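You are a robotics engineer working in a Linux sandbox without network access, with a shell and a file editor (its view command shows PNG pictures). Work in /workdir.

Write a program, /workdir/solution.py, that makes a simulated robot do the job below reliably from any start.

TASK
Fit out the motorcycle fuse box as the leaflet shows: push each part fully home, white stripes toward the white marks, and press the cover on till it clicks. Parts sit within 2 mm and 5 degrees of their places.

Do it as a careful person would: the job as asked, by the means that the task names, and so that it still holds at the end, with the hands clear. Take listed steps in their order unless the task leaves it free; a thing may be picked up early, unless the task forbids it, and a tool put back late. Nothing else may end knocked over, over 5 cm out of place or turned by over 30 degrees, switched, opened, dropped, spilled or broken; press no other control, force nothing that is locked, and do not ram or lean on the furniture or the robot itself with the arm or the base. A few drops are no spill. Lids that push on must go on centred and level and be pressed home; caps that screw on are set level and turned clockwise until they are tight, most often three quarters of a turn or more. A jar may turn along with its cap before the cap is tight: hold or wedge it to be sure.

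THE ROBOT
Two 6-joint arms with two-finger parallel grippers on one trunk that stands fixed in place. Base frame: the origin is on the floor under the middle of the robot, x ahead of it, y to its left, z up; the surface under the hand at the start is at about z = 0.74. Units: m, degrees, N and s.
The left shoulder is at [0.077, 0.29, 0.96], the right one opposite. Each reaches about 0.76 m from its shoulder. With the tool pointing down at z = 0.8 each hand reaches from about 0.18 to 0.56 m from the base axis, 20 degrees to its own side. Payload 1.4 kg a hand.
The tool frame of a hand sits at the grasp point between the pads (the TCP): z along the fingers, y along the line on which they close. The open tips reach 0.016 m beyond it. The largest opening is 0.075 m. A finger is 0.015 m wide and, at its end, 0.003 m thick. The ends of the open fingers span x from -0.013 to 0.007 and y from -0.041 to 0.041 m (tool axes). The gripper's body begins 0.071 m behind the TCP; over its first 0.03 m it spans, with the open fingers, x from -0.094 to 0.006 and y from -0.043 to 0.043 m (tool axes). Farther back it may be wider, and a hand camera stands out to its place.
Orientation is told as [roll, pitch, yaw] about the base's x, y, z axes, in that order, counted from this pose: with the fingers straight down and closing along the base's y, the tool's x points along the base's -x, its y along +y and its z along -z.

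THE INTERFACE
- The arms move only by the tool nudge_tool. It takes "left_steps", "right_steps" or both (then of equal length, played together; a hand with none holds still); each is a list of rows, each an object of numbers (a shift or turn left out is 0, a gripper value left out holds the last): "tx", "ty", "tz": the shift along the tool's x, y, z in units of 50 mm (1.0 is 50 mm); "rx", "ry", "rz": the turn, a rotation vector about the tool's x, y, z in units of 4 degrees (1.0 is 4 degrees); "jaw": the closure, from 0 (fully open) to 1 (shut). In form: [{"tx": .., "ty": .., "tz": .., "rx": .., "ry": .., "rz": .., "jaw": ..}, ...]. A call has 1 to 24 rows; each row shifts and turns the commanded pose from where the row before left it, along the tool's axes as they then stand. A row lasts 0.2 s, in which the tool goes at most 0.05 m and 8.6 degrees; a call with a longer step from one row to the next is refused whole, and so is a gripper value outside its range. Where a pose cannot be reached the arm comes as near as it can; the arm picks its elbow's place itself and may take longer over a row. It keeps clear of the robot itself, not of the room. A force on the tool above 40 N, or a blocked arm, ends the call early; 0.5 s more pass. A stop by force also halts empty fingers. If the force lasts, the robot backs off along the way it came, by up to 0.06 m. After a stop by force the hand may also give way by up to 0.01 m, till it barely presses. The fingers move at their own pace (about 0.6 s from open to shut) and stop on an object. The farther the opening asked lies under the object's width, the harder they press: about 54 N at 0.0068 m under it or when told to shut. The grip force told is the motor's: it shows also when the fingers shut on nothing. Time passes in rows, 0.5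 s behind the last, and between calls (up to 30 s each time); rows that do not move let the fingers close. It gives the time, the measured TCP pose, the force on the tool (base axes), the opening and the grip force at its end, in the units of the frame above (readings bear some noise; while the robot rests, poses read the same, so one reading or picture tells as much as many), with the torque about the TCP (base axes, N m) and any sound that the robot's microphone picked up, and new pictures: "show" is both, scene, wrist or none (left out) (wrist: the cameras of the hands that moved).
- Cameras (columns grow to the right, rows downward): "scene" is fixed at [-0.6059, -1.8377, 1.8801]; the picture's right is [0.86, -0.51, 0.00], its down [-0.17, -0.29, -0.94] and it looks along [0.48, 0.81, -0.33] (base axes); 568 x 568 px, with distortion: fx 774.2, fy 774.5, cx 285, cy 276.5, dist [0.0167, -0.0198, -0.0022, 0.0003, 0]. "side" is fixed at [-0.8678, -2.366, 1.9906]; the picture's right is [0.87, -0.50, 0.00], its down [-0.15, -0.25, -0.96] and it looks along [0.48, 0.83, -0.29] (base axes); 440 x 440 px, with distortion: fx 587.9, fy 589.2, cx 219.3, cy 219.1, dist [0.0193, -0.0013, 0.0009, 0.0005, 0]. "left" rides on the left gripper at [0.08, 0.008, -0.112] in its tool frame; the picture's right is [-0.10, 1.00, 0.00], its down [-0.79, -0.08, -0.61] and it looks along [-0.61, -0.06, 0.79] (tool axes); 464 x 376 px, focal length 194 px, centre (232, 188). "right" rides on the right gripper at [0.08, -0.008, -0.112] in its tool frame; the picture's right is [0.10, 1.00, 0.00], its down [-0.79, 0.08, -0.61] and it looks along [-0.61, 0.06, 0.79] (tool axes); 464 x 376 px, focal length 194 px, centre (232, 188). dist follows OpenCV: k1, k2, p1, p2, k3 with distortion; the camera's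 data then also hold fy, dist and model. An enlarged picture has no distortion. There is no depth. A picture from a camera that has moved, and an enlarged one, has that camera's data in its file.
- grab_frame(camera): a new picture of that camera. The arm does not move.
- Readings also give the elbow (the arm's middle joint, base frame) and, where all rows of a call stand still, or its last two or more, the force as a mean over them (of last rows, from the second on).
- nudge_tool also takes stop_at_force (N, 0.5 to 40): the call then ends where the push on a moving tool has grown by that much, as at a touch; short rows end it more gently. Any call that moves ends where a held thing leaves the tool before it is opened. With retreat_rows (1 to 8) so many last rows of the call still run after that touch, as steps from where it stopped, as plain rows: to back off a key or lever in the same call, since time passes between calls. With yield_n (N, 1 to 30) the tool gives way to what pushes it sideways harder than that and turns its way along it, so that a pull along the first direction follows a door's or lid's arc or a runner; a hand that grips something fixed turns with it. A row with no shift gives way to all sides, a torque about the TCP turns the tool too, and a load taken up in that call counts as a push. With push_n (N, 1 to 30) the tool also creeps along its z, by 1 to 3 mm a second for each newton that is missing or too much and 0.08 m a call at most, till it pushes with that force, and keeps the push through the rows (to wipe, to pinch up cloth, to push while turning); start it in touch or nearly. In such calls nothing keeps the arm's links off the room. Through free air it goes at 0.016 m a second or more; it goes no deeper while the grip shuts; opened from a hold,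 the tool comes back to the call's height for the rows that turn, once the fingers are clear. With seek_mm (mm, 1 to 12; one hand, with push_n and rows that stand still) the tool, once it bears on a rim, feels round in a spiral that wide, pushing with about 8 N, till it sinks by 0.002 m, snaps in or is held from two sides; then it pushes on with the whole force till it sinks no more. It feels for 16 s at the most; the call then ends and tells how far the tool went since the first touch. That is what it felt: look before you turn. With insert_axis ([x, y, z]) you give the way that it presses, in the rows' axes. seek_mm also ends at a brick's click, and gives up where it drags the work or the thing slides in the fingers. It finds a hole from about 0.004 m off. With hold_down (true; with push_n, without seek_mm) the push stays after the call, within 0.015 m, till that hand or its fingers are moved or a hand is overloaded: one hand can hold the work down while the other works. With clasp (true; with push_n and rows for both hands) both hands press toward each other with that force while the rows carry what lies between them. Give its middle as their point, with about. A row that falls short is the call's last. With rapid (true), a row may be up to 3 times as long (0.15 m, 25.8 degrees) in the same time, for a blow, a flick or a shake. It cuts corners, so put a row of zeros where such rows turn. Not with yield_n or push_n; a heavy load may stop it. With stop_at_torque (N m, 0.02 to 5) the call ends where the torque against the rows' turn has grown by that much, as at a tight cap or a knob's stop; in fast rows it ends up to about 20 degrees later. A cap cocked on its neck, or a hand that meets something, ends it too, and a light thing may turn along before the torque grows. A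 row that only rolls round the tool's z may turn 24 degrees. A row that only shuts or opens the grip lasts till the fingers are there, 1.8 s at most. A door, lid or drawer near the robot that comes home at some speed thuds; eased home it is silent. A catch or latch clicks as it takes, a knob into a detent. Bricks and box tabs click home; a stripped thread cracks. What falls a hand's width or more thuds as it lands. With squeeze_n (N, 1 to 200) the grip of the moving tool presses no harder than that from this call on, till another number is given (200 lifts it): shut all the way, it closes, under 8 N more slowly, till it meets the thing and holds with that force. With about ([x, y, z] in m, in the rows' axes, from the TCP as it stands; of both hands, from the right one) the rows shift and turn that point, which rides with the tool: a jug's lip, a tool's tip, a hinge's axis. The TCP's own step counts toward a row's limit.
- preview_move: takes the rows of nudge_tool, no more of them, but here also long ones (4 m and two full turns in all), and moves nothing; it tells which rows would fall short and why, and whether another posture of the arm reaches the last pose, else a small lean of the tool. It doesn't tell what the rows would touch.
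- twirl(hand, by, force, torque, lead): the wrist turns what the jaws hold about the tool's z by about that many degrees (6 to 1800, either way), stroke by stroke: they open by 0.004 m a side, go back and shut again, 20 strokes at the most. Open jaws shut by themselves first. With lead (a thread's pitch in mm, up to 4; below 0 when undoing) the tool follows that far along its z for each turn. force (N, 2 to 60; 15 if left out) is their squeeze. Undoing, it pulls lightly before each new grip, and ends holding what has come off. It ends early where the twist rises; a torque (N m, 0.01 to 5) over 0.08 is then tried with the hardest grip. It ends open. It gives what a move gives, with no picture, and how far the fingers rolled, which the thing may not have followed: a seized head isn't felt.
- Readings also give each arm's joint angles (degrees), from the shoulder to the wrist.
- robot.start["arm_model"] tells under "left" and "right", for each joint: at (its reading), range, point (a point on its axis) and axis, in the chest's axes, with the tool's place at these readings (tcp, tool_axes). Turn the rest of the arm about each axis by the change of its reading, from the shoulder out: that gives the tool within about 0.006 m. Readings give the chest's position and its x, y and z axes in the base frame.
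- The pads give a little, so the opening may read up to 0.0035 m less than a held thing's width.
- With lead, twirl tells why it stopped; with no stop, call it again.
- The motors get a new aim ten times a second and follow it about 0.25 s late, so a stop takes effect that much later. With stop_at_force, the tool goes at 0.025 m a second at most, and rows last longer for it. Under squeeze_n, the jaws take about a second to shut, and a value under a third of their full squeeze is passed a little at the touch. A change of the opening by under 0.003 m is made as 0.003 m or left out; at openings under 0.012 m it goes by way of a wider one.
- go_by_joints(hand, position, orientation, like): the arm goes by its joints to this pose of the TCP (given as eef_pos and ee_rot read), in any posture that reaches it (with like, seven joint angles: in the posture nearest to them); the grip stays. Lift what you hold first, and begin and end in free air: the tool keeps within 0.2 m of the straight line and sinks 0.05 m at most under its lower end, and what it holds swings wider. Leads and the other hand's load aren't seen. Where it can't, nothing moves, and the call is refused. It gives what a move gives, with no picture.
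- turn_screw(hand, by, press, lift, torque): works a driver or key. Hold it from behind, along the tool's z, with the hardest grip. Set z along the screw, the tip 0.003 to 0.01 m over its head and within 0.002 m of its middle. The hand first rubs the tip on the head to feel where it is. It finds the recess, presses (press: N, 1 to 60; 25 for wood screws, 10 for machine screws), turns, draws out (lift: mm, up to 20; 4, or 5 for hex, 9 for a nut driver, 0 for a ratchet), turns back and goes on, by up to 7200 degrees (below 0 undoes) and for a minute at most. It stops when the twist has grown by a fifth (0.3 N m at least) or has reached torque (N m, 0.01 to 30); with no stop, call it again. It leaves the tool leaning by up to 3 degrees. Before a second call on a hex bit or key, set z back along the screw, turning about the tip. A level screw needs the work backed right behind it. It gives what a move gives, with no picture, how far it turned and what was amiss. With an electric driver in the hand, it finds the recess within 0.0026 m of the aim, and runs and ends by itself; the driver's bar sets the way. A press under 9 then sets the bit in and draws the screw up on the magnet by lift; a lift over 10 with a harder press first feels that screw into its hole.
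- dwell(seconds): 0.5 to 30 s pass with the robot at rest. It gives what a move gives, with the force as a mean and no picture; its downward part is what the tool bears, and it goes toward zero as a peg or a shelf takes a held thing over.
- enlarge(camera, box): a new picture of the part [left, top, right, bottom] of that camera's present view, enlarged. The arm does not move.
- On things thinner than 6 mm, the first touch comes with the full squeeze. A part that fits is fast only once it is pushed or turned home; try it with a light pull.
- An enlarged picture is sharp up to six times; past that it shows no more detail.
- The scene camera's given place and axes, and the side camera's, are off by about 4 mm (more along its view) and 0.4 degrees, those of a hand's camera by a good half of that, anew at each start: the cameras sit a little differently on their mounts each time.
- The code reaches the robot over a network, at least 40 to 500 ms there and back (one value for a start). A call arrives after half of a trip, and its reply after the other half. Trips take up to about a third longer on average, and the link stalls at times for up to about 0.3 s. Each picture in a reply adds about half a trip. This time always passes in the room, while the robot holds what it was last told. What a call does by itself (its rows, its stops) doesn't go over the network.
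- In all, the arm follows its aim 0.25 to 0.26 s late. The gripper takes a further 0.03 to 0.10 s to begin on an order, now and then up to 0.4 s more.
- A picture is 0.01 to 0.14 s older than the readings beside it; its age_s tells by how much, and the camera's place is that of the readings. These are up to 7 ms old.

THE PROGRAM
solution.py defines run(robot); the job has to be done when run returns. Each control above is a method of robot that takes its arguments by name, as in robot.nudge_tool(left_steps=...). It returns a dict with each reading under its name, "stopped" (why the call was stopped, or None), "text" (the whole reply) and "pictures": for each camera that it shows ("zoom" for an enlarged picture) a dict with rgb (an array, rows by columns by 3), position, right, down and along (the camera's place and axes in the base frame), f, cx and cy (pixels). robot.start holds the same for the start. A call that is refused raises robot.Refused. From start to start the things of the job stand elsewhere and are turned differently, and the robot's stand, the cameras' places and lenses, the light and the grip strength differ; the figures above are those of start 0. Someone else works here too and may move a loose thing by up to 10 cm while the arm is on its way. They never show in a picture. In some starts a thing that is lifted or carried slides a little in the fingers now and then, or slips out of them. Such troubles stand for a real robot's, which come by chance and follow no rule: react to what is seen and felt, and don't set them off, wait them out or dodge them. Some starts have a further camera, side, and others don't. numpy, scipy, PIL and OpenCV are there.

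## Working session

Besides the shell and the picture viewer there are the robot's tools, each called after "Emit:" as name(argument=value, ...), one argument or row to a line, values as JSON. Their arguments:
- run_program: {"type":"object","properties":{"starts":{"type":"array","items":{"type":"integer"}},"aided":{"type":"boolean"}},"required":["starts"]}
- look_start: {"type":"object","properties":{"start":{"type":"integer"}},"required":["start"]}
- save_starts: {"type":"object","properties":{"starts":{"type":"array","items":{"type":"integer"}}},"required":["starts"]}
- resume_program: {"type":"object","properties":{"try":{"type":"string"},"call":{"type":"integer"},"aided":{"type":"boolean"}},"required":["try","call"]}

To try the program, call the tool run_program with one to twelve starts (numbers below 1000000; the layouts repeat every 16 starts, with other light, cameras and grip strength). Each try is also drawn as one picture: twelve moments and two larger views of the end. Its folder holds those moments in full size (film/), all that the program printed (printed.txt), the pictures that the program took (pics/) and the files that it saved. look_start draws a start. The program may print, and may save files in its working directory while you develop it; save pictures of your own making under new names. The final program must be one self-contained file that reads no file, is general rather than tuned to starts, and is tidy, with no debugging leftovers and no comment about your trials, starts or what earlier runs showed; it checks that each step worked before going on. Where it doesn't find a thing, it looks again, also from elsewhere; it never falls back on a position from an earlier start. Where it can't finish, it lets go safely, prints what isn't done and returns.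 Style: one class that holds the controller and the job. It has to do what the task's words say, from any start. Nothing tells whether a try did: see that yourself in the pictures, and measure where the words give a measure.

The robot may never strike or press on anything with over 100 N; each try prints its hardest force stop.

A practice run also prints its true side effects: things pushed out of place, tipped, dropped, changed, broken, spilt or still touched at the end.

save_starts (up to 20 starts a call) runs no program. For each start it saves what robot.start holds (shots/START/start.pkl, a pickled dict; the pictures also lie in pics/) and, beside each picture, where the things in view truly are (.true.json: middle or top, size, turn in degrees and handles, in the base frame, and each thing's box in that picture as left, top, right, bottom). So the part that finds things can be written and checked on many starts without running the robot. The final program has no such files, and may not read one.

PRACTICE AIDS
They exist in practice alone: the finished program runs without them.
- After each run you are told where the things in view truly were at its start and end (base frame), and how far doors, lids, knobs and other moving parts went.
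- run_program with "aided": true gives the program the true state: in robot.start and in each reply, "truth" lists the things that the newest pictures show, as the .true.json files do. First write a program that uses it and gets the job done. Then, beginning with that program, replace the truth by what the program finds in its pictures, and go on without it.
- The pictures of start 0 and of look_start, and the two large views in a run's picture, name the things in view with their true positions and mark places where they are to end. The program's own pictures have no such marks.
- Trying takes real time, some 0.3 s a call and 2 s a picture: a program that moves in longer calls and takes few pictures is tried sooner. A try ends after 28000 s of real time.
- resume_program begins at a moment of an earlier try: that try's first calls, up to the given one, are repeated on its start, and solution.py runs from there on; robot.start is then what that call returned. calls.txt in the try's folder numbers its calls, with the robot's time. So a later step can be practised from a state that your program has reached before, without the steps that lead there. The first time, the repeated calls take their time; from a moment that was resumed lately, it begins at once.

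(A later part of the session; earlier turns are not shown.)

Emit:
run_program(
  starts=[116,118,114,112],
)

```text
start 116: the program ran to its end; ended at 3450 s after 2453 calls; force stops 0; side effects: none; picture: runs/034_start116/film.png
truly, at the start (base frame, m): red blade fuse middle [0.37, 0.115, 0.742], turned 129.0 degrees; green blade fuse middle [0.472, -0.02, 0.742], turned -48.0 degrees; orange blade fuse middle [0.383, 0.0, 0.742], turned -147.0 degrees; yellow blade fuse middle [0.532, 0.103, 0.742], turned 157.0 degrees; purple blade fuse middle [0.708, 0.065, 0.742], turned 69.0 degrees; black relay middle [0.425, -0.303, 0.754], turned 0.0 degrees; black relay middle [0.573, -0.207, 0.756], turned -90.0 degrees; black relay middle [0.464, -0.368, 0.754], turned 149.0 degrees; flasher can middle [0.706, 0.151, 0.755], turned -179.0 degrees; ignition module middle [0.674, -0.249, 0.759], turned -27.0 degrees; brown diode middle [0.456, 0.329, 0.746], turned 162.0 degrees; clear fuse cover middle [0.438, -0.148, 0.752], turned 68.0 degrees; fuse holder middle [0.585, 0.21, 0.748], turned -90.0 degrees; relay holder middle [0.595, -0.35, 0.748], turned -90.0 degrees
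truly, at the end (base frame, m): red blade fuse middle [0.56, -0.005, 0.777], turned 90.0 degrees; green blade fuse middle [0.56, -0.031, 0.777], turned -90.0 degrees; blue blade fuse middle [0.56, -0.057, 0.777], turned -90.0 degrees; orange blade fuse middle [0.56, -0.083, 0.777], turned -90.0 degrees; yellow blade fuse middle [0.56, -0.109, 0.777], turned -90.0 degrees; purple blade fuse middle [0.56, -0.135, 0.777], turned 90.0 degrees; black relay middle [0.612, -0.046, 0.783], turned -91.0 degrees; black relay middle [0.612, -0.095, 0.782], turned -90.0 degrees; black relay middle [0.612, 0.005, 0.782], turned -90.0 degrees; flasher can middle [0.612, -0.145, 0.786], turned -89.0 degrees; ignition module middle [0.664, -0.031, 0.791], turned -89.0 degrees; brown diode middle [0.664, -0.12, 0.779], turned 90.0 degrees; clear fuse cover middle [0.56, -0.07, 0.779], turned -90.0 degrees; relay holder middle [0.595, -0.35, 0.748], turned -90.0 degrees; fuse holder middle [0.585, 0.21, 0.748], turned -90.0 degrees
fan relay: the part is not where it was
fan relay: the part is not where it was
fan relay: the part is not where it was
fan relay: the part is not where it was
purple fuse: the arm fell short
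cover: it does not go down
cover: it does not go down
cover: it does not go down
cover: it does not go down
cover: it does not enter its socket
All parts are home and the cover is on.

start 118: the program ran to its end; ended at 1807 s after 1294 calls; force stops 2, the hardest at 40 N; side effects: none; picture: runs/034_start118/film.png
truly, at the start (base frame, m): red blade fuse middle [0.368, 0.273, 0.742], turned 74.0 degrees; green blade fuse middle [0.418, 0.151, 0.742], turned -67.0 degrees; blue blade fuse middle [0.417, 0.037, 0.742], turned 89.0 degrees; orange blade fuse middle [0.656, 0.168, 0.742], turned 66.0 degrees; yellow blade fuse middle [0.487, 0.313, 0.742], turned 163.0 degrees; purple blade fuse middle [0.641, 0.1, 0.742], turned 51.0 degrees; black relay middle [0.372, -0.279, 0.754], turned -150.0 degrees; black relay middle [0.727, -0.275, 0.754], turned -38.0 degrees; black relay middle [0.493, -0.234, 0.754], turned -65.0 degrees; flasher can middle [0.695, 0.07, 0.755], turned 86.0 degrees; ignition module middle [0.541, -0.215, 0.754], turned 112.0 degrees; brown diode middle [0.527, 0.098, 0.746], turned -169.0 degrees; clear fuse cover middle [0.322, -0.076, 0.752], turned 43.0 degrees; fuse holder middle [0.535, 0.21, 0.748], turned -90.0 degrees; relay holder middle [0.545, -0.35, 0.748], turned -90.0 degrees
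truly, at the end (base frame, m): red blade fuse middle [0.51, -0.005, 0.777], turned 90.0 degrees; green blade fuse middle [0.51, -0.031, 0.777], turned 90.0 degrees; blue blade fuse middle [0.51, -0.057, 0.777], turned -90.0 degrees; orange blade fuse middle [0.51, -0.083, 0.777], turned -90.0 degrees; yellow blade fuse middle [0.51, -0.109, 0.777], turned -90.0 degrees; purple blade fuse middle [0.51, -0.135, 0.777], turned 90.0 degrees; black relay middle [0.562, -0.045, 0.782], turned -90.0 degrees; black relay middle [0.562, -0.095, 0.782], turned -89.0 degrees; black relay middle [0.562, 0.005, 0.782], turned -89.0 degrees; flasher can middle [0.562, -0.145, 0.786], turned -90.0 degrees; ignition module middle [0.614, -0.03, 0.791], turned -90.0 degrees; brown diode middle [0.614, -0.12, 0.779], turned -90.0 degrees; clear fuse cover middle [0.51, -0.07, 0.779], turned -90.0 degrees; relay holder middle [0.545, -0.35, 0.748], turned -90.0 degrees; fuse holder middle [0.535, 0.21, 0.748], turned -90.0 degrees
flasher: the fingers came down on something
All parts are home and the cover is on.

start 114: the program ran to its end; ended at 2165 s after 1610 calls; force stops 1, the hardest at 42 N; side effects: none; picture: runs/034_start114/film.png
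truly, at the start (base frame, m): red blade fuse middle [0.442, 0.268, 0.742], turned -10.0 degrees; green blade fuse middle [0.408, 0.051, 0.742], turned -174.0 degrees; blue blade fuse middle [0.465, 0.16, 0.742], turned 180.0 degrees; orange blade fuse middle [0.638, 0.343, 0.742], turned -160.0 degrees; purple blade fuse middle [0.458, -0.159, 0.742], turned 179.0 degrees; black relay middle [0.488, -0.462, 0.754], turned -63.0 degrees; black relay middle [0.566, -0.23, 0.754], turned 162.0 degrees; black relay middle [0.492, -0.522, 0.754], turned 133.0 degrees; flasher can middle [0.358, 0.14, 0.755], turned -78.0 degrees; ignition module middle [0.737, -0.292, 0.752], turned -22.0 degrees; brown diode middle [0.464, 0.211, 0.746], turned -116.0 degrees; clear fuse cover middle [0.384, -0.153, 0.752], turned 93.0 degrees; fuse holder middle [0.585, 0.21, 0.748], turned -90.0 degrees; relay holder middle [0.595, -0.35, 0.748], turned -90.0 degrees
truly, at the end (base frame, m): red blade fuse middle [0.56, -0.005, 0.777], turned 90.0 degrees; green blade fuse middle [0.56, -0.031, 0.777], turned -90.0 degrees; blue blade fuse middle [0.56, -0.057, 0.777], turned -90.0 degrees; orange blade fuse middle [0.56, -0.083, 0.777], turned -90.0 degrees; yellow blade fuse middle [0.56, -0.109, 0.777], turned -90.0 degrees; purple blade fuse middle [0.56, -0.135, 0.777], turned -90.0 degrees; black relay middle [0.612, -0.045, 0.783], turned -89.0 degrees; black relay middle [0.612, 0.005, 0.783], turned -91.0 degrees; black relay middle [0.612, -0.095, 0.782], turned -91.0 degrees; flasher can middle [0.612, -0.145, 0.786], turned -89.0 degrees; ignition module middle [0.664, -0.03, 0.791], turned -90.0 degrees; brown diode middle [0.664, -0.12, 0.779], turned -90.0 degrees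; clear fuse cover middle [0.56, -0.07, 0.779], turned -90.0 degrees; relay holder middle [0.595, -0.35, 0.748], turned -90.0 degrees
flasher: it does not go down
All parts are home and the cover is on.

start 112: the program ran to its end; ended at 2146 s after 1355 calls; force stops 3, the hardest at 46 N; side effects: none; picture: runs/034_start112/film.png
truly, at the start (base frame, m): red blade fuse middle [0.584, 0.049, 0.742], turned 146.0 degrees; green blade fuse middle [0.474, 0.023, 0.742], turned 66.0 degrees; blue blade fuse middle [0.535, 0.074, 0.742], turned -63.0 degrees; orange blade fuse middle [0.366, 0.062, 0.742], turned 164.0 degrees; yellow blade fuse middle [0.647, 0.092, 0.742], turned 160.0 degrees; purple blade fuse middle [0.664, -0.16, 0.742], turned -157.0 degrees; black relay middle [0.346, -0.029, 0.754], turned 33.0 degrees; black relay middle [0.414, -0.271, 0.754], turned -54.0 degrees; black relay middle [0.406, -0.381, 0.754], turned 33.0 degrees; flasher can middle [0.519, 0.324, 0.755], turned -34.0 degrees; ignition module middle [0.421, -0.491, 0.752], turned -148.0 degrees; brown diode middle [0.414, 0.222, 0.746], turned 95.0 degrees; clear fuse cover middle [0.35, -0.137, 0.752], turned -13.0 degrees; fuse holder middle [0.535, 0.16, 0.748], turned -90.0 degrees; relay holder middle [0.545, -0.4, 0.748], turned -90.0 degrees
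truly, at the end (base frame, m): red blade fuse middle [0.51, -0.055, 0.777], turned -90.0 degrees; green blade fuse middle [0.51, -0.081, 0.777], turned 90.0 degrees; blue blade fuse middle [0.51, -0.107, 0.777], turned 90.0 degrees; orange blade fuse middle [0.51, -0.133, 0.777], turned 90.0 degrees; yellow blade fuse middle [0.51, -0.159, 0.777], turned -90.0 degrees; purple blade fuse middle [0.51, -0.185, 0.777], turned 90.0 degrees; black relay middle [0.562, -0.095, 0.782], turned -90.0 degrees; black relay middle [0.562, -0.045, 0.783], turned -91.0 degrees; black relay middle [0.562, -0.145, 0.782], turned -90.0 degrees; flasher can middle [0.562, -0.195, 0.786], turned -90.0 degrees; ignition module middle [0.614, -0.08, 0.79], turned -90.0 degrees; brown diode middle [0.614, -0.17, 0.779], turned -89.0 degrees; clear fuse cover middle [0.51, -0.12, 0.779], turned 90.0 degrees; relay holder middle [0.545, -0.4, 0.748], turned -90.0 degrees
All parts are home and the cover is on.
```

```bash
cd /workdir && cat src/a_math.py src/b_arm.py src/c_shape.py src/d_model.py
```

```text
import contextlib
import functools
import itertools
from types import SimpleNamespace as Record

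import cv2
import numpy as np
from scipy.spatial import ConvexHull
from scipy.spatial.transform import Rotation

MM = 0.001
DEG = np.pi / 180
EX, EY, EZ = np.eye(3)


# ---------------------------------------------------------------- poses

def turn(vector):
    """Rotation matrix of a rotation vector."""
    return cv2.Rodrigues(np.asarray(vector, float))[0]


def turn_of(matrix):
    """Rotation vector of a rotation matrix or pose."""
    return Rotation.from_matrix(matrix[:3, :3]).as_rotvec()


def pose(rotation=None, position=None):
    out = np.eye(4)
    if rotation is not None:
        out[:3, :3] = rotation
    if position is not None:
        out[:3, 3] = position
    return out


def inverse(m):
    return pose(m[:3, :3].T, -m[:3, :3].T @ m[:3, 3])


def apply(m, points):
    return np.asarray(points) @ m[:3, :3].T + m[:3, 3]


def shifted(m, shift):
    return pose(m[:3, :3], m[:3, 3] + shift)


def nudged(m, twist):
    """The pose shifted by twist[:3] and turned about its own origin by twist[3:]."""
    return pose(turn(twist[3:]) @ m[:3, :3], m[:3, 3] + twist[:3])


def twist_to(a, b):
    """The twist with which nudged(a, twist) is b."""
    return np.r_[b[:3, 3] - a[:3, 3], turn_of(b[:3, :3] @ a[:3, :3].T)]


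def apart(a, b):
    """Distance and angle between two poses."""
    twist = twist_to(a, b)
    return np.linalg.norm(twist[:3]), np.linalg.norm(twist[3:])


def unit(vector):
    vector = np.asarray(vector, float)
    return vector / (np.linalg.norm(vector, axis=-1, keepdims=True) + 1e-12)


def frame(y_axis, z_axis):
    """Rotation matrix with these y and z axes."""
    z_axis = unit(z_axis)
    x_axis = unit(np.cross(y_axis, z_axis))
    return np.array([x_axis, np.cross(z_axis, x_axis), z_axis]).T



# ---------------------------------------------------------------- the arms

SIDES = {"left": 1, "right": -1}
LIMITS = np.array([[-148, -88, -58, -88, -88, -118], [148, 118, 85, 88, 88, 118]]) * DEG
LINKS = [((0, 0, 0), EZ), ((0.02, 0, 0), EY), ((0, 0, 0.264), EY), ((0.245, 0, 0.06), EY),
         ((0.074, 0, 0), EZ), ((0, 0, 0), EX)]
FLANGE = pose(np.array([[0, 0, 1], [0, 1, 0], [-1, 0, 0]]), (0.1663, 0, -0.044))
FINGERS_DOWN = np.diag([-1.0, 1.0, -1.0])
PARKED = np.array([35, 5, 5, 70, 0, 0]) * DEG
STOPS = LIMITS + np.array([[-1.7, -1.7, -14, -1.7, -1.7, -1.7], [1.7] * 6]) * DEG
SLACK = np.array([0.16, 0.35, 0.12, 0.58, 0.56, 0.54]) * DEG        # how far a link trails its command
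GIVE = np.array([0.28, 0.2, 0.2, 1.5, 4.5, 3.0]) * DEG              # how far a link yields to 1 N m
PLAY = np.array([0.13, 0.08, 0.02, 0.05, 0.05, 0.05]) * DEG         # how far a link trails its motor

# How large an arm's errors may be: the shift and turn of its base, its joints' zeros, the shift and turn of its tool.
ARM_DOUBTS = np.r_[np.full(3, 25 * MM), np.array([0.15, 0.15, 0.1, 3, 0.8, 0.8, 3, 2, 2]) * DEG,
                   np.full(3, 1.5 * MM), np.full(3, 0.25 * DEG)]


def shoulder(side):
    return np.array([0.06, 0.3 * side, 0.96])


def arm_chain(side, joints):
    """The tool's pose, and a point and the direction of each joint's axis."""
    rotation, point, points, axes = np.eye(3), shoulder(side), [], []
    for (offset, axis), angle in zip(LINKS, joints):
        point = point + rotation @ offset
        points.append(point)
        axes.append(rotation @ axis)
        rotation = rotation @ turn(axis * angle)
    return pose(rotation, point) @ FLANGE, np.array(points), np.array(axes)


def arm_pose(side, joints):
    return arm_chain(side, joints)[0]


def arm_joints(side, poses):
    """Joint angles, elbow up, for one tool pose or a stack of them; not-a-number where the arm is too short."""
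    x, y, z, place = (np.moveaxis(poses[..., :3, k], -1, 0) for k in range(4))
    wrist = ((place - 0.1663 * z - 0.044 * x).T - shoulder(side)).T
    swing = np.arctan2(wrist[1], wrist[0])
    cos, sin = np.cos(swing), np.sin(swing)
    pitch = np.arctan2(-z[2], cos * z[0] + sin * z[1])
    yaw = np.arcsin(np.clip(cos * z[1] - sin * z[0], -1, 1))
    normal = np.array([cos * np.sin(pitch), sin * np.sin(pitch), np.cos(pitch)])
    roll = np.arctan2((normal * y).sum(axis=0), -(normal * x).sum(axis=0))
    out = np.hypot(wrist[0], wrist[1]) - 0.02 - 0.074 * np.cos(pitch)
    up = wrist[2] + 0.074 * np.sin(pitch)
    upper, fore = 0.264, np.hypot(0.245, 0.06)
    bend = (out ** 2 + up ** 2 - upper ** 2 - fore ** 2) / (2 * upper * fore)
    bend = np.where(np.abs(bend) <= 1, np.arccos(np.clip(bend, -1, 1)), np.nan)
    lean = np.arctan2(out, up) - np.arctan2(fore * np.sin(bend), upper + fore * np.cos(bend))
    elbow = bend - np.arctan2(0.245, 0.06)
    return np.stack([swing, lean, elbow, pitch - lean - elbow, yaw, roll], axis=-1)


def read_pose(reading, name):
    angles = Rotation.from_euler("xyz", reading[name + "_ee_rot"], degrees=True)
    return pose(angles.as_matrix() @ FINGERS_DOWN, reading[name + "_eef_pos"])


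def camera_pose(picture):
    axes = np.array([picture["right"], picture["down"], picture["along"]]).T
    return pose(Rotation.from_matrix(axes).as_matrix(), picture["position"])


def rows_between(a, b):
    """The row of nudge_tool that takes the commanded pose from a to b."""
    step = inverse(a) @ b
    values = np.r_[step[:3, 3] / 0.05, turn_of(step) / (4 * DEG)]
    return dict(zip(("tx", "ty", "tz", "rx", "ry", "rz"), map(float, values)))


def jaw_for(opening):
    return float(np.clip(1 - opening / 0.075, 0, 1))

# ---------------------------------------------------------------- shapes, made of convex pieces

def piece(points, paint=None):
    """A convex solid, or a flat patch, from its corners in mm. Only painted pieces are looked for."""
    points = np.unique(np.round(np.array(points, float), 6), axis=0) * MM
    planes = None
    if np.ptp(points, axis=0).min() > 1e-6:
        planes = np.unique(np.round(ConvexHull(points).equations, 7), axis=0)
    return Record(points=points, planes=planes, paint=paint)


def block(xs, ys, zs, paint=None, bevel=0.0):
    """A block between these bounds in mm, with bevelled edges."""
    points = []
    for ends in itertools.product((0, 1), repeat=3):
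        corner = np.array([bounds[end] for bounds, end in zip((xs, ys, zs), ends)], float)
        inward = bevel * (1 - 2 * np.array(ends))
        points += [corner + inward * (1 - axis) for axis in np.eye(3)]
    return piece(points, paint)


def around(middle, size):
    return middle - size / 2, middle + size / 2


def drum(rings, paint=None, middle=(0, 0), sides=40):
    """A solid of revolution about z from its (radius, height) rings in mm."""
    angles = np.arange(sides) * 2 * np.pi / sides
    return piece([(middle[0] + r * np.cos(a), middle[1] + r * np.sin(a), z)
                  for r, z in rings for a in angles], paint)


def shape(pieces, slants=()):
    """A rigid thing. Slants are the normals of its large faces that lie askew."""
    solids = [p for p in pieces if p.planes is not None]
    corners = np.vstack([p.points for p in solids])
    middle = (corners.min(axis=0) + corners.max(axis=0)) / 2
    return Record(pieces=pieces, solids=solids, points=np.vstack([p.points for p in pieces]),
                  planes=np.vstack([p.planes for p in solids]), corners=corners,
                  first_planes=np.cumsum([0] + [len(p.planes) for p in solids[:-1]]),
                  first_corners=np.cumsum([0] + [len(p.points) for p in solids[:-1]]),
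                  axes=unit([EX, EY, EZ, *slants]), middle=middle,
                  radius=np.linalg.norm(corners - middle, axis=1).max())


def gaps(a, place_a, b, place_b):
    """For each solid of shape a (rows) and of shape b (columns), a distance that they are at least apart."""
    axes_a, axes_b = a.axes @ place_a[:3, :3].T, b.axes @ place_b[:3, :3].T
    u, v = axes_a[:4, None], axes_b[:4]
    across = (u[..., [1, 2, 0]] * v[..., [2, 0, 1]] - u[..., [2, 0, 1]] * v[..., [1, 2, 0]]).reshape(-1, 3)
    lengths = np.sqrt((across ** 2).sum(axis=1))
    axes = np.vstack([axes_a, axes_b, across[lengths > 0.05] / lengths[lengths > 0.05, None]])
    spans = []
    for body, place in ((a, place_a), (b, place_b)):
        along = apply(place, body.corners) @ axes.T
        spans.append([edge.reduceat(along, body.first_corners) for edge in (np.minimum, np.maximum)])
    (low_a, high_a), (low_b, high_b) = spans
    return np.maximum(low_a[:, None] - high_b, low_b - high_a[:, None]).max(axis=2)


def room(body, place, things):
    """How far each solid of a shape is at least from the (shape, pose) pairs, up to 0.1 m."""
    least, middle = np.full(len(body.solids), 0.1), apply(place, body.middle)
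    for other, other_place in things:
        if np.linalg.norm(apply(other_place, other.middle) - middle) < body.radius + other.radius + 0.03:
            least = np.minimum(least, gaps(body, place, other, other_place).min(axis=1))
    return least


def ray_spans(body, eye, points):
    """Where rays from the eye (0) through the points (1) enter and leave each solid of a shape."""
    start = body.planes[:, :3] @ eye + body.planes[:, 3]
    slope = (points - eye) @ body.planes[:, :3].T
    slope[np.abs(slope) < 1e-12] = 1e-12
    meet = -start / slope
    enter = np.maximum.reduceat(np.where(slope < 0, meet, -9.0), body.first_planes, axis=1)
    leave = np.minimum.reduceat(np.where(slope > 0, meet, 9.0), body.first_planes, axis=1)
    return enter, leave


def hidden_by(things, eye, points):
    """Which points are hidden from the eye by any of the (shape, pose) pairs."""
    hidden, near = np.zeros(len(points), bool), 0.03 / np.linalg.norm(points - eye, axis=1)[:, None]
    for body, place in things:
        back = inverse(place)
        enter, leave = ray_spans(body, apply(back, eye), apply(back, points))
        hidden |= ((enter < leave) & (enter < 0.998) & (enter > near)).any(axis=1)
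    return hidden



# ---------------------------------------------------------------- the things of the job, in mm
#
# The box's frame lies on the table, with the fuse strip along y and the white marks toward -x.
# A part's frame lies in the middle of its underside and has the box's axes when the part sits home.

TABLE = 0.74
SOCKET_TOP = 34
STRIP_X = -42
KEYED = ("module", "relay", "flasher")
FUSE_COLOURS = ("red", "green", "blue", "orange", "yellow", "purple")

# The colour steps, inside minus outside, that the outline of each paint may make. Others may step any way.
CONTRAST = {paint: np.array(steps, np.float32).reshape(-1, 3).T for paint, steps in {
    "light": (0.33, 0.33, 0.33), "slot": (-0.33, -0.33, -0.33), "black": (-0.33, -0.33, -0.33),
    "white": (0.4, 0.3, 0.25), "brown": [(0.6, -1.1, 0.1), (1, -0.7, -0.2)], "red": (0.7, -0.5, -0.3),
    "green": (-0.6, 0.7, -0.2), "blue": (-0.55, -0.1, 0.65), "orange": (0.65, -0.1, -0.6),
    "yellow": (0.4, 0.35, -0.75), "purple": (0.25, -0.75, 0.5), "slate": (-0.7, -0.3, 0.4),
    "clear": [(-1.3, 0, 1.4), (0.3, 0.33, 0.37)], "paper": [(-1, 0, 1.2), (0.4, 0.4, 0.4)]}.items()}

# Blades as (x, y, whether the blade's width runs along x).
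BLADES = {"module": [(2, y, True) for y in (17, 9, 1, -16)],
          "diode": [(0, y, True) for y in (5, -5)],
          "relay": [(8, 0, False), (-7, 0, True), (0, 8.5, True), (0, -8.5, True)],
          "flasher": [(6, 0, False), (-5, 0, True)],
          "fuse": [(x, 0, True) for x in (4.6, -4.6)]}

# The leaflet's order: name, kind, paint, and the middle of the socket.
LEAFLET = [("ignition module", "module", "blue", 62, 40), ("diode", "diode", "brown", 62, -50),
           ("start relay", "relay", "black", 10, 75), ("lights relay", "relay", "black", 10, 25),
           ("fan relay", "relay", "black", 10, -25), ("flasher", "flasher", "can", 10, -75),
           *((colour + " fuse", "fuse", colour, STRIP_X, 65 - 26 * i) for i, colour in enumerate(FUSE_COLOURS)),
           ("cover", "cover", "clear", STRIP_X, 0)]


def blades(kind, width, length):
    sections = ((0, width, 0.8), (1.5 - length, width, 0.8), (-length, width - 1.6, 0.3))
    return [piece([(x + a * (wide if along else thick), y + b * (thick if along else wide), z)
                   for z, wide, thick in sections for a in (-0.5, 0.5) for b in (-0.5, 0.5)], "metal")
            for x, y, along in BLADES[kind]]


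def stripe(face, top):
    return block((face - 0.4, face + 4), (-8, 8), (top - 8, top + 0.4), "white")


def part_shape(kind, paint):
    if kind == "module":
        return shape([block((-12, 12), (-27, 27), (0, 42), paint, 2), stripe(-12, 42), *blades(kind, 6.3, 10)])
    if kind == "diode":
        return shape([block((-6.5, 6.5), (-10, 10), (0, 17), paint, 1), *blades(kind, 6.3, 8)])
    if kind == "relay":
        return shape([block((-14, 14), (-14, 14), (0, 26), paint, 1.5), stripe(-14, 26), *blades(kind, 6.3, 10)])
    if kind == "flasher":
        return shape([drum([(15, 5), (15, 32.5), (13.5, 34)], paint), stripe(-14.8, 34),
                      drum([(15.1, 0), (15.1, 5)], "black"), *blades(kind, 6.3, 10.2)])
    if kind == "fuse":
        return shape([block((-9.15, 9.15), (-2.3, 2.3), (0, 10.9), paint, 0.4),
                      block((-9.55, 9.55), (-2.7, 2.7), (10.4, 12.4), paint, 0.4), *blades(kind, 5.2, 6.8)])
    if kind == "cover":
        return shape([block((-17.5, 17.5), (-79.5, 79.5), (-8, 16), paint)])
    length, width = {"fuse holder": (160, 130), "relay holder": (140, 170)}[kind]
    return shape([block(around(0, length), around(0, width), (0, 16), paint)])


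def leaflet_shape():
    """The board, with the middle of its lower edge at the origin, and its stand."""
    return shape([piece([(x + behind, y, z) for x, z in ((0, 2), (134, 265)) for y in (-210, 210) for behind in (0, 3)], "paper"),
                  piece([(x, y, z) for x, z in ((8, 0), (134, 250), (193, 0)) for y in (-170, 170)])], [(-0.89, 0, 0.45)])


def box_shape():
    level = (SOCKET_TOP, SOCKET_TOP)
    sizes = {"module": (26.3, 56.3), "diode": (16.3, 22.3), "relay": (30.3, 30.3), "flasher": (32.3, 32.3),
             "cover": (28.3, 152.3)}
    pieces = [block((-79.7, 83.7), (-99.8, 99.8), (2.8, 22.1), "black", 2.9),
              block((-86.3, 92.6), (-124.7, 124.7), (0, 2.8), "metal"),
              block(around(STRIP_X, 36), (-80, 80), (22, 26)),
              block((43, 58), (-140, -100), (0, 20)), block((52, 80), (-151, -128), (0, 20)),
              block((75, 150), (-154, -137), (0, 20)), block((147, 181), (-164, -132), (0, 22)),
              *(block(around(x, 11), around(y, 11), (0, 7)) for x in (-78, 84) for y in (-115, 115))]
    for _, kind, _, x, y in LEAFLET:
        if kind in sizes:
            xs, ys = around(x, sizes[kind][0]), around(y, sizes[kind][1])
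            pieces += [block(xs, ys, level, "light"), block(xs, ys, (22, SOCKET_TOP - 0.05))]
        wide, thick = (7.2, 2.6) if kind == "fuse" else (8.3, 2.8)
        pieces += [block(around(x + dx, wide if along else thick), around(y + dy, thick if along else wide),
                         level, "slot") for dx, dy, along in BLADES.get(kind, ())]
    return shape(pieces)


LOW_AIR = shape([block((100, 1300), (-900, 900), (-100, 25))]), pose(None, TABLE * EZ)


@functools.lru_cache(maxsize=None)
def hand_shape(side, opening):
    """A gripper in its tool frame, at an opening in mm. Its first two solids are the fingertips."""
    inner = opening / 2
    sections = [[(6.9, 0, 14.8), (-3.9, 0, 14.8), (7, 2.8, 15.8), (-2.9, 2.8, 15.8), (-16.6, 0, 0),
                 (7, 0, -13.5), (7.5, 7.8, -13.5), (-25, 0, -13.5), (-22, 4, -13.5)],
                [(7, 0, -13), (7.5, 7.8, -13), (-27, 0, -13), (-27, 7.8, -13),
                 (7, 0, -31.4), (7.5, 15, -31.4), (-42.5, 0, -31.4), (-42.5, 15, -31.4)],
                [(7, 0, -31), (7.5, 15, -31), (-42.5, 0, -31), (-42.5, 15, -31),
                 (7, 0, -58), (7.5, 25, -58), (-90, 0, -58), (-90, 25, -58)]]
    fingers = [piece([(x, way * (inner + y), z) for x, y, z in section], None if k else "black")
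               for k, section in enumerate(sections) for way in (1, -1)]
    wide = max(43, inner + 26)
    camera = apply(pose(turn(-38 * DEG * EY), (87, 8 * side, -121.5)), block(*[(-12, 12)] * 3).points / MM)
    body = [block((-95, 8), (-wide, wide), (-85, -56)), block((-74, -14), (-30, 30), (-200, -85), bevel=14),
            piece(camera), block((-20, 80), (-14, 14), (-135, -112))]
    return shape(fingers + body, [(-0.79, 0, 0.62), (0.62, 0, 0.79), (-0.5, 0, 0.87),
                                  (0, 0.98, 0.17), (0, -0.98, 0.17)])
```

```bash
cd /workdir && cat src/g_core.py src/h_move.py
```

```text
# ---------------------------------------------------------------- the controller

class Trouble(Exception):
    """A step did not work out."""


class FuseBoxFitter:
    """Fits out the fuse box. All poses are kept in one frame, which is tied to the box as it is first seen."""

    def __init__(self, robot):
        self.robot = robot
        self.reading = dict(robot.start)
        self.heard = []
        self.shunned = []
        self.glances = []
        self.hands = [self.new_hand(name, side) for name, side in SIDES.items()]
        self.box = Record(shape=box_shape(), pose=None)
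        self.parts = [new_part(*line) for line in LEAFLET]
        self.holders = [new_part(kind, kind, "slate") for kind in ("relay holder", "fuse holder")]
        self.leaflet = Record(shape=leaflet_shape(), pose=None)
        self.furniture = [(shape([block((-300, 150), (-420, 420), (700, 950))]), pose()),
                          (shape([block((100, 1300), (-900, 900), (-100, -1))]), pose(None, TABLE * EZ))]

    def new_hand(self, name, side):
        aim = read_pose(self.reading, name)
        joints = arm_joints(side, aim)
        mount = inverse(aim) @ camera_pose(self.reading["pictures"][name])
        return Record(name=name, side=side, aim=aim, motors=joints, links=joints, wound=np.zeros(6),
                      errors=np.zeros(18),
                      base=pose(), zeros=np.zeros(6), tip=pose(), sightings=[],
                      mount=mount, eye=mount, table=None, load=None, grasp=None, width=0.0)

    def other(self, hand):
        return self.hands[hand is self.hands[0]]

    # ------------------------------------------------------------ where the hands truly are

    def note(self, hand, read):
        """Follows the motors by a pose that was read, and the links through their play."""
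        motors = arm_joints(hand.side, read)
        if np.isfinite(motors).all():
            hand.motors, hand.links = motors, np.clip(hand.links, motors - PLAY, motors + PLAY)

    def call(self, control, **arguments):
        """Calls a control of the robot, and takes in the sounds and readings of its reply."""
        try:
            reply = getattr(self.robot, control)(**arguments)
        except self.robot.Refused as refusal:
            raise Trouble(str(refusal)) from refusal
        self.heard += [line for line in reply["text"].splitlines() if line.startswith("heard")]
        if "left_eef_pos" in reply:
            self.reading = reply
            for hand in self.hands:
                self.note(hand, read_pose(reply, hand.name))
        return reply

    def tool(self, hand, links=None):
        """The true pose of a hand's tool, now or at these joint angles."""
        return hand.base @ arm_pose(hand.side, (hand.links if links is None else links) + hand.zeros) @ hand.tip

    def links_for(self, hand, poses):
        return arm_joints(hand.side, inverse(hand.base) @ poses @ inverse(hand.tip)) - hand.zeros

    def spare(self, hand, poses):
        """How far the joints stay from their limits at these poses; negative out of reach."""
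        links = self.links_for(hand, poses)
        return np.nan_to_num(np.minimum(links - LIMITS[0], LIMITS[1] - links).min(axis=-1), nan=-1.0)

    def opening(self, hand):
        return self.reading[hand.name + "_grip_width"]

    def force(self, hand):
        return np.array(self.reading.get(hand.name + "_mean force", self.reading[hand.name + "_contact_force"]))

    def learn_arm(self, hand, seen):
        """Fits the arm's joint and base errors to all its sightings of the box, this one included."""
        tool = self.tool(hand)
        lever = np.eye(6)
        lever[:3, 3:] = np.cross(np.eye(3), tool[:3, 3] - seen.pose[:3, 3]).T
        spread = lever @ np.linalg.inv(seen.info) @ lever.T + np.linalg.inv(belief(0.5, 0.12))
        hand.sightings.append((hand.links, self.box.pose @ inverse(seen.pose) @ tool, np.linalg.inv(spread)))
        prior, origin = np.diag(ARM_DOUBTS ** -2.0), pose(None, shoulder(hand.side))
        for step in range(4):
            normal, pull = prior.copy(), -prior @ hand.errors
            for links, true, weight in hand.sightings[:12] + hand.sightings[12:][-40:]:
                tool, points, axes = arm_chain(hand.side, links + hand.zeros)
                axes = np.vstack([np.eye(3), axes])
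                points = np.vstack([[shoulder(hand.side)] * 3, points])
                slopes = np.c_[np.eye(6, 3), np.c_[np.cross(axes, tool[:3, 3] - points), axes].T,
                               np.kron(np.eye(2), tool[:3, :3])]
                miss = twist_to(hand.base @ tool @ hand.tip, true)
                weight = weight / (1 + (step > 1) * miss @ weight @ miss / 30)
                normal += slopes.T @ weight @ slopes
                pull += slopes.T @ weight @ miss
            hand.errors = hand.errors + np.linalg.solve(normal, pull)
            hand.base = nudged(origin, hand.errors[:6]) @ inverse(origin)
            hand.zeros, hand.tip = hand.errors[6:12], nudged(pose(), hand.errors[12:])

    # ------------------------------------------------------------ moving

    def command(self, hand, aims, jaw=None, still=3, **options):
        """Plays commanded poses of a hand, then some still rows. Tells whether a touch ended them."""
        moving, aims = bool(aims), aims + (aims[-1:] or [hand.aim]) * still
        for first in range(0, len(aims), 24):
            path = [hand.aim] + aims[first:first + 24]
            rows = [rows_between(a, b) for a, b in zip(path, path[1:])]
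            if jaw is not None:
                rows[0]["jaw"] = jaw
            reply = self.call("nudge_tool", **{hand.name + "_steps": rows}, **options)
            hand.aim = path[-1]
            for change in np.nan_to_num(np.diff(arm_joints(hand.side, np.array(path)), axis=0)):
                hand.wound = np.clip(hand.wound + change, -SLACK, SLACK)
            if reply["stopped"] or "out of reach" in reply["text"]:
                hand.aim = read_pose(reply, hand.name)
                if "as was asked" in (reply["stopped"] or ""):
                    return True
                hand.wound = np.zeros(6)
                if moving or reply["stopped"]:
                    raise Trouble(reply["stopped"] or "the arm fell short")
        return False

    def aimed_joints(self, hand):
        joints = arm_joints(hand.side, hand.aim)
        return joints if np.isfinite(joints).all() else hand.motors

    def aims_along(self, hand, path, step=0.04):
        """Commanded poses that take the links along a path of joint angles, with friction and play taken up."""
        joints, wound = [self.aimed_joints(hand)], hand.wound
        for change in np.diff([hand.links, *path], axis=0):
            change = change + (np.sign(change) * SLACK - wound) * np.minimum(np.abs(change) / (0.3 * DEG), 0.8)
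            wound = np.clip(wound + change, -SLACK, SLACK)
            joints.append(np.clip(joints[-1] + change, *STOPS))
        aims = []
        for start, end in zip(joints, joints[1:]):
            ends = [arm_pose(hand.side, start + share * (end - start)) for share in np.linspace(0, 1, 5)]
            distance, angle = 4 * np.max([apart(a, b) for a, b in zip(ends, ends[1:])], axis=0)
            count = int(max(distance / step, angle / (8 * DEG), np.abs(end - start).max() / (10 * DEG))) + 1
            aims += [arm_pose(hand.side, start + (end - start) * (k + 1) / count) for k in range(count)]
        return aims

    def allowed(self, hand, path):
        """Whether the robot would follow a path of joint angles without stopping short of itself."""
        aims = [hand.aim] + self.aims_along(hand, path)
        aims = [aims[k] for k in np.unique(np.linspace(0, len(aims) - 1, 25).round().astype(int))]
        try:
            reply = self.robot.preview_move(**{hand.name + "_steps": list(map(rows_between, aims, aims[1:]))})
        except self.robot.Refused:
            return True
        return "fall short" not in reply["text"]

    def line(self, hand, goal, step=0.01, **options):
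        """Moves the tool straight to a pose."""
        start = self.tool(hand)
        twist = twist_to(start, goal)
        count = int(max(np.linalg.norm(twist[:3]) / step, np.linalg.norm(twist[3:]) / (5 * DEG))) + 1
        poses = np.array([nudged(start, twist * (k + 1) / count) for k in range(count)])
        if self.spare(hand, poses[-1]) < -6 * DEG or not np.isfinite(self.links_for(hand, poses)).all():
            raise Trouble("out of reach")
        return self.command(hand, self.aims_along(hand, self.links_for(hand, poses)), **options)

    def slopes(self, hand):
        """How the tool's place moves with each joint."""
        tool, points, axes = arm_chain(hand.side, hand.links + hand.zeros)
        return np.cross(axes, tool[:3, 3] - points).T

    def settle(self, hand, goal, within=1.0, tries=5):
        """Corrects the tool's place till the motors tell that it is within these mm, along the base's axes."""
        weights, shares = 1 / (np.ones(3) * within), np.array([1, 0.5, 0, 1, 0, 0])
        weights = weights / weights.max()
        for _ in range(tries):
            miss = twist_to(self.tool(hand), goal)
            if (np.abs(miss[:3]) <= np.array(within) * MM).all() and np.linalg.norm(miss[3:]) < 1.3 * DEG:
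                return
            if self.force(hand)[2] > 12:
                return
            if np.linalg.norm(miss[3:]) > 1.3 * DEG or np.linalg.norm(miss[:3]) > 4 * MM:
                self.line(hand, goal)
                continue
            slopes = self.slopes(hand) * weights[:, None] * shares
            change = 0.9 * shares * np.linalg.solve(slopes.T @ slopes + 0.002 * np.eye(6), slopes.T @ (miss[:3] * weights))
            self.command(hand, self.aims_along(hand, [hand.links + change]))

    def bear(self, hand, force):
        """Makes a tool that stands on something push straight down with about this force."""
        change = GIVE * (((self.force(hand) - force * EZ) * (0.6, 0.6, 1)) @ self.slopes(hand))
        joints, count = self.aimed_joints(hand), 3 + int(np.abs(change).max() / (3 * DEG))
        self.command(hand, [arm_pose(hand.side, np.clip(joints + change * (k + 1) / count, *STOPS))
                            for k in range(count)])

    def grip(self, hand, opening, **options):
        self.command(hand, [], jaw_for(opening), still=2, **options)

    # ------------------------------------------------------------ looking

    def gripper(self, hand, opening=None):
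        return hand_shape(hand.side, round(2000 * (self.opening(hand) if opening is None else opening)) / 2)

    def holder_of(self, part):
        return next((hand for hand in self.hands if hand.load is part), None)

    def place_of(self, part):
        hand = self.holder_of(part)
        return self.tool(hand) @ hand.grasp if hand else part.pose

    def things(self, *without):
        """Shapes and poses of the box, the parts and the hands, without these."""
        things = [(thing.shape, self.place_of(thing)) for thing in [self.box, self.leaflet] + self.holders + self.parts
                  if not any(thing is other for other in without)]
        things += [(self.gripper(hand), self.tool(hand)) for hand in self.hands
                   if not any(hand is other for other in without)]
        return [(body, place) for body, place in things if place is not None]

    def look(self, hand, point=None, width=None):
        """A view of the hand's camera; with a point, enlarged to show this width in metres round it."""
        whole = self.robot.start["pictures"][hand.name]
        size = np.array(whole["rgb"].shape[1::-1], float)
        corner, span = np.zeros(2), size
        if point is not None:
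            local = apply(inverse(self.tool(hand) @ hand.eye), point)
            depth = max(local[2], 0.03)
            span = size * np.clip(width * whole["f"] * np.linalg.norm(local) / depth ** 2 / size[0], 1 / 6, 1)
            middle = local[:2] / depth * whole["f"] + (whole["cx"], whole["cy"])
            corner = np.clip(middle - span / 2, 0, size - span)
        picture = self.call("enlarge", camera=hand.name, box=[*map(float, corner), *map(float, corner + span)])
        picture = picture["pictures"]["zoom"]
        self.note(hand, camera_pose(picture) @ inverse(hand.mount))
        return Record(rgb=picture["rgb"].astype(np.float32), f=picture["f"], read=camera_pose(picture),
                      centre=np.array([picture["cx"], picture["cy"]]), camera=self.tool(hand) @ hand.eye,
                      table=hand.table, blockers=[], cache={},
                      hands=[(self.gripper(own), self.tool(own)) for own in self.hands])

    def find_fingers(self, hand):
        """Learns where the camera truly sits on the hand, from the open fingertips."""
        view = self.look(hand, self.tool(hand)[:3, 3], 0.12)
        hand.mount = inverse(read_pose(self.reading, hand.name)) @ view.read
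        view.camera, fingers, prior = hand.mount, self.gripper(hand), belief(4, 0.25)
        found = [slide_search(fingers, pose(None, hand.mount[:3, 2] * depth * MM), view, 36, 2)
                 for depth in range(-12, 13, 3)]
        fit = max((fit_edges(fingers, place, [view], prior, pose(), (5, 3, 2, 2), 4)
                   for _, place in sorted(found, key=lambda f: -f[0])[:3]), key=lambda f: f.support)
        if fit.support > 0.55:
            hand.eye = inverse(fit.pose) @ hand.mount
        return fit.support > 0.55

    def sight_box(self, hand, view, doubt=0.0):
        """Fits the box in a view, searching this far in metres first, and learns from it. Gives the fit or None."""
        view.blockers = self.things(self.box)
        starts = [self.box.pose]
        if doubt:
            reach = doubt * view.f / np.linalg.norm(self.box.pose[:3, 3] - view.camera[:3, 3])
            found = [slide_search(self.box.shape, nudged(self.box.pose, np.r_[view.camera[:3, 2] * depth, 0, 0, yaw]),
                                  view, reach, 3)
                     for depth in np.array([-0.5, 0, 0.5]) * doubt for yaw in np.array([-2, 0, 2]) * doubt]
            starts = [place for _, place in sorted(found, key=lambda f: -f[0])[:3]]
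        prior = belief(2 + 500 * doubt, 0.5 + 200 * doubt)
        fit = max((fit_edges(self.box.shape, start, [view], prior, reaches=(8, 6, 4, 3, 2, 2)) for start in starts),
                  key=lambda f: f.support)
        if fit.support < 0.62 or fit.count < 60:
            return None
        self.learn_arm(hand, fit)
        return fit

    # ------------------------------------------------------------ keeping clear

    def obstacles(self, hand, *without):
        """What a hand and its load must keep clear of."""
        return self.things(hand, hand.load, *without) + self.furniture

    def clearance(self, hand, place, things, opening=None):
        return (room(self.gripper(hand, opening), place, things) - HAND_MARGINS).min()

    def forearm(self, hand, links):
        """Points along an arm from its elbow to its wrist."""
        points = apply(hand.base, arm_chain(hand.side, links + hand.zeros)[1])
        return np.vstack([np.linspace(points[2], points[3], 6), points[4]])

    def arms_apart(self, hand, links, other_links):
        """How far the two arms' links are from each other and from the opposite hand."""
        arms, least = (self.forearm(hand, links), self.forearm(self.other(hand), other_links)), 1.0
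        for own, tool in zip(arms, (self.tool(self.other(hand), other_links), self.tool(hand, links))):
            balls = apply(tool, np.array([(0, 0, -30), (-44, 0, -70), (-44, 0, -140), (80, 0, -120)]) * MM)
            least = min(least, np.linalg.norm(own[:, None] - balls, axis=2).min() - 0.09)
        return min(least, np.linalg.norm(arms[0][:, None] - arms[1], axis=2).min() - 0.09)

    def path_clearance(self, hand, path, things, opening, enough):
        least = 1.0
        for start, end in zip(path, path[1:]):
            for links in np.linspace(start, end, 2 + int(np.abs(end - start) @ [36, 36, 30, 20, 16, 10])):
                tool = self.tool(hand, links)
                least = min(least, self.clearance(hand, tool, things, opening),
                            self.arms_apart(hand, links, self.other(hand).links))
                if hand.load:
                    least = min(least, room(hand.load.shape, tool @ hand.grasp, things).min())
                if least < enough:
                    return least
        return least

    def route(self, hand, goal, opening):
        """Joint angles on a way through free air to these, over the things on the table; or None."""
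        start, widest = hand.links, max(self.opening(hand), opening or 0)
        things = self.obstacles(hand) + [LOW_AIR]
        ends = min(self.path_clearance(hand, [links, links], things, widest, -1) for links in (start, goal))

        def raised(links, height):
            lifted = shifted(self.tool(hand, links), height * EZ)
            if self.spare(hand, lifted) > 2 * DEG:
                return self.links_for(hand, lifted)
            return links - np.array([0, 1.7, 0, 0, 0, 0]) * height

        routes = [[start, goal]]
        for height in (0.04, 0.09, 0.15):
            first, last = raised(start, height), raised(goal, height)
            routes += [[start, raised((start + goal) / 2, height), goal], [start, first, last, goal]]
        for height in (0.04, 0.12):
            first, last = raised(start, height), raised(goal, height)
            drawn_in = [np.r_[links[0], PARKED[1:4], links[4:]] for links in (start, goal)]
            routes += [[start, first, np.r_[first[:4], last[4:]], last, goal],
                       [start, first, np.r_[last[:4], first[4:]], last, goal], [start, first, *drawn_in, last, goal]]
        for need in (min(15 * MM, ends - 2 * MM), min(6 * MM, ends - 4 * MM)):
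            for route in routes:
                if self.path_clearance(hand, route, things, widest, need) >= need and self.allowed(hand, route[1:]):
                    return route[1:]
        return None

    def follow(self, hand, route, opening):
        self.command(hand, self.aims_along(hand, route), None if opening is None else jaw_for(opening))

    def travel(self, hand, goal, opening=None):
        """Takes a hand through free air to a pose or to joint angles."""
        goal = goal if goal.ndim == 1 else self.links_for(hand, goal)
        route = np.isfinite(goal).all() and self.route(hand, goal, opening)
        if not route:
            raise Trouble("there is no free way")
        self.follow(hand, route, opening)

    def parked(self, hand):
        """Draws a hand back if its way is free. Tells whether it is back."""
        goal = PARKED * [hand.side, 1, 1, 1, 1, 1]
        if np.abs(hand.links - goal).max() < 3 * DEG:
            return True
        route = self.route(hand, goal, None)
        if route:
            self.follow(hand, route, None)
        return bool(route)

    def park(self, hand):
        """Draws a hand back, after the other one if that is in its way."""
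        if not (self.parked(hand) or (self.parked(self.other(hand)) and self.parked(hand))):
            raise Trouble("there is no free way back")

    def viewpoints(self, hand, point, distances):
        """Reachable tool poses from which the camera sees a point beyond the fingertips."""
        poses = []
        aside = inverse(hand.eye @ pose(turn(24 * DEG * EX)))
        for steep, bearing, roll in itertools.product((10, 25, 40, 52, 64), range(0, 360, 20), range(0, 360, 30)):
            rotation = turn(bearing * DEG * EZ) @ turn((180 - steep) * DEG * EY) @ turn(roll * DEG * EZ)
            poses += [pose(rotation, point - distance * rotation[:, 2]) @ aside for distance in distances]
        poses = np.array(poses)
        return poses[self.spare(hand, poses) > 8 * DEG]

    def go_to_first(self, hand, poses, opening=None):
        """Travels to the first of these poses that is free and has a free way. Tells whether there was one."""
        things, barred = self.obstacles(hand) + [LOW_AIR], []
        for place in poses:
            links = self.links_for(hand, place)
            if (all(np.abs(links - other).max() > 20 * DEG for other in barred)
                    and self.path_clearance(hand, [links, links], things, opening, 0) > 15 * MM):
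                route = self.route(hand, links, opening)
                if route:
                    self.follow(hand, route, opening)
                    return True
                barred.append(links)
                if len(barred) == 4:
                    break
        return False

    # ------------------------------------------------------------ finding the box

    def find_box(self, hand):
        """Finds the box in a wide view, and learns what colour the table has for this camera."""
        for pitch, y, turns in ((25, 0.05, (0,)), (25, 0.2, range(-30, 31, 6)), (10, -0.1, range(-30, 31, 6))):
            self.travel(hand, pose(turn(-pitch * DEG * EY) @ FINGERS_DOWN, (0.36, y * hand.side, 1.0)))
            view = self.look(hand)
            view.blockers = view.hands
            near = np.array(list(itertools.product(np.arange(0.3, 0.46, 0.01), np.arange(-0.3, 0.3, 0.01), [TABLE])))
            pixels = project(view, near)[0]
            hand.table = np.median(sample(view.rgb, pixels[None, inside(view, pixels)])[0], axis=0)
            places = [pose(turn(angle * DEG * EZ), (x, y, TABLE)) for angle in turns
                      for x in np.arange(0.46, 0.7, 0.04) for y in np.arange(-0.32, 0.33, 0.04)]
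            found = sorted((slide_search(self.box.shape, place, view, 14, 1) for place in places), key=lambda f: -f[0])
            fit = max((fit_edges(self.box.shape, place, [view], belief(20, 4), reaches=(4, 3, 2, 2), spacing=3)
                       for _, place in found[:8]), key=evidence)
            if fit.support > 0.55 and fit.count > 100:
                if self.box.pose is None:
                    heading = np.arctan2(fit.pose[1, 0], fit.pose[0, 0])
                    self.box.pose = pose(turn(heading * EZ), (*fit.pose[:2, 3], TABLE))
                self.learn_arm(hand, fit)
                return
        raise Trouble("the fuse box was not found")

    def find_leaflet(self, hand):
        """Finds the leaflet's board behind the box, to keep clear of it."""
        views = []
        for y in (0.15, 0.0, 0.3):
            self.travel(hand, pose(turn(-42 * DEG * EY) @ FINGERS_DOWN, (0.42, self.box.pose[1, 3] + y, 1.02)))
            views.append(self.look(hand))
            views[-1].blockers = self.things()
            places = [self.box.pose @ pose(turn(angle * DEG * EZ), (x, y, 0)) for angle in range(-12, 13, 4)
                      for x in np.arange(0.11, 0.28, 0.02) for y in np.arange(-0.1, 0.32, 0.03)]
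            found = sorted((slide_search(self.leaflet.shape, place, views[-1], 8, 2) for place in places),
                           key=lambda f: -f[0])
            fit = max((fit_edges(self.leaflet.shape, place, views, belief((15, 15, 2), (0.5, 0.5, 3)),
                                 pose(place[:3, :3], (*place[:2, 3], TABLE))) for _, place in found[:12]), key=evidence)
            if fit.support > 0.55 and fit.count > 60:
                break
        self.leaflet.pose = fit.pose

    def calibrate(self, hand):
        """Looks at the box from postures that differ widely, to learn the arm's errors."""
        middle, visited, seen = apply(self.box.pose, (0, 0, 0.03)), [hand.links], 0
        for _ in range(12):
            poses = self.viewpoints(hand, middle, (0.22, 0.3))
            poses = poses[poses[:, 2, 3] > TABLE + 0.13]
            novelty = np.linalg.norm(self.links_for(hand, poses)[:, None] - visited, axis=2).min(axis=1)
            if not self.go_to_first(hand, poses[np.argsort(-novelty if seen else novelty)], 0.075):
                break
            visited.append(hand.links)
            seen += bool(self.sight_box(hand, self.look(hand, middle, 0.28), 0.035 if seen < 2 else 0.012))
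            if seen == 6:
                return
        if seen < 3:
            raise Trouble("the fuse box could not be measured")
```

```bash
cd /workdir && ls runs | tail -5 && grep -n "TROUBLE\|## call" runs/034_start116/trace.txt | cut -c1-140 | tail -60
```

```text
033_start99
034_start112
034_start114
034_start116
034_start118
39:## call 256 ignition module t=361 cpu=41
49:## call 287 flasher t=417 cpu=50
58:## call 314 purple fuse t=470 cpu=58
66:## call 347 ignition module t=529 cpu=64
118:## call 439 diode t=658 cpu=70
158:## call 500 start relay t=765 cpu=90
195:## call 566 lights relay t=859 cpu=95
239:## call 644 fan relay t=967 cpu=101
258:!! TROUBLE @694 fan relay the part is not where it was fit/carry_on/hand_over/track
263:!! TROUBLE @706 fan relay the part is not where it was fit/carry_on/hand_over/track
268:!! TROUBLE @719 fan relay the part is not where it was fit/carry_on/hand_over/track
273:!! TROUBLE @731 fan relay the part is not where it was fit/carry_on/hand_over/track
312:## call 807 flasher t=1228 cpu=127
357:## call 882 red fuse t=1350 cpu=144
407:## call 987 green fuse t=1511 cpu=155
455:## call 1059 blue fuse t=1608 cpu=160
501:## call 1152 orange fuse t=1755 cpu=171
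545:## call 1228 yellow fuse t=1867 cpu=178
604:## call 1342 purple fuse t=2034 cpu=188
624:!! TROUBLE @1384 purple fuse the arm fell short fit/carry_on/insert/enter/aim_over/line/command
658:## call 1426 cover t=2146 cpu=194
723:!! TROUBLE @1524 cover it does not go down fit/carry_on/insert
815:!! TROUBLE @1693 cover it does not go down fit/carry_on/insert
931:!! TROUBLE @1840 cover it does not go down fit/carry_on/insert
1059:!! TROUBLE @2043 cover it does not go down fit/carry_on/insert
1170:!! TROUBLE @2241 cover it does not enter its socket fit/carry_on/insert/enter
```

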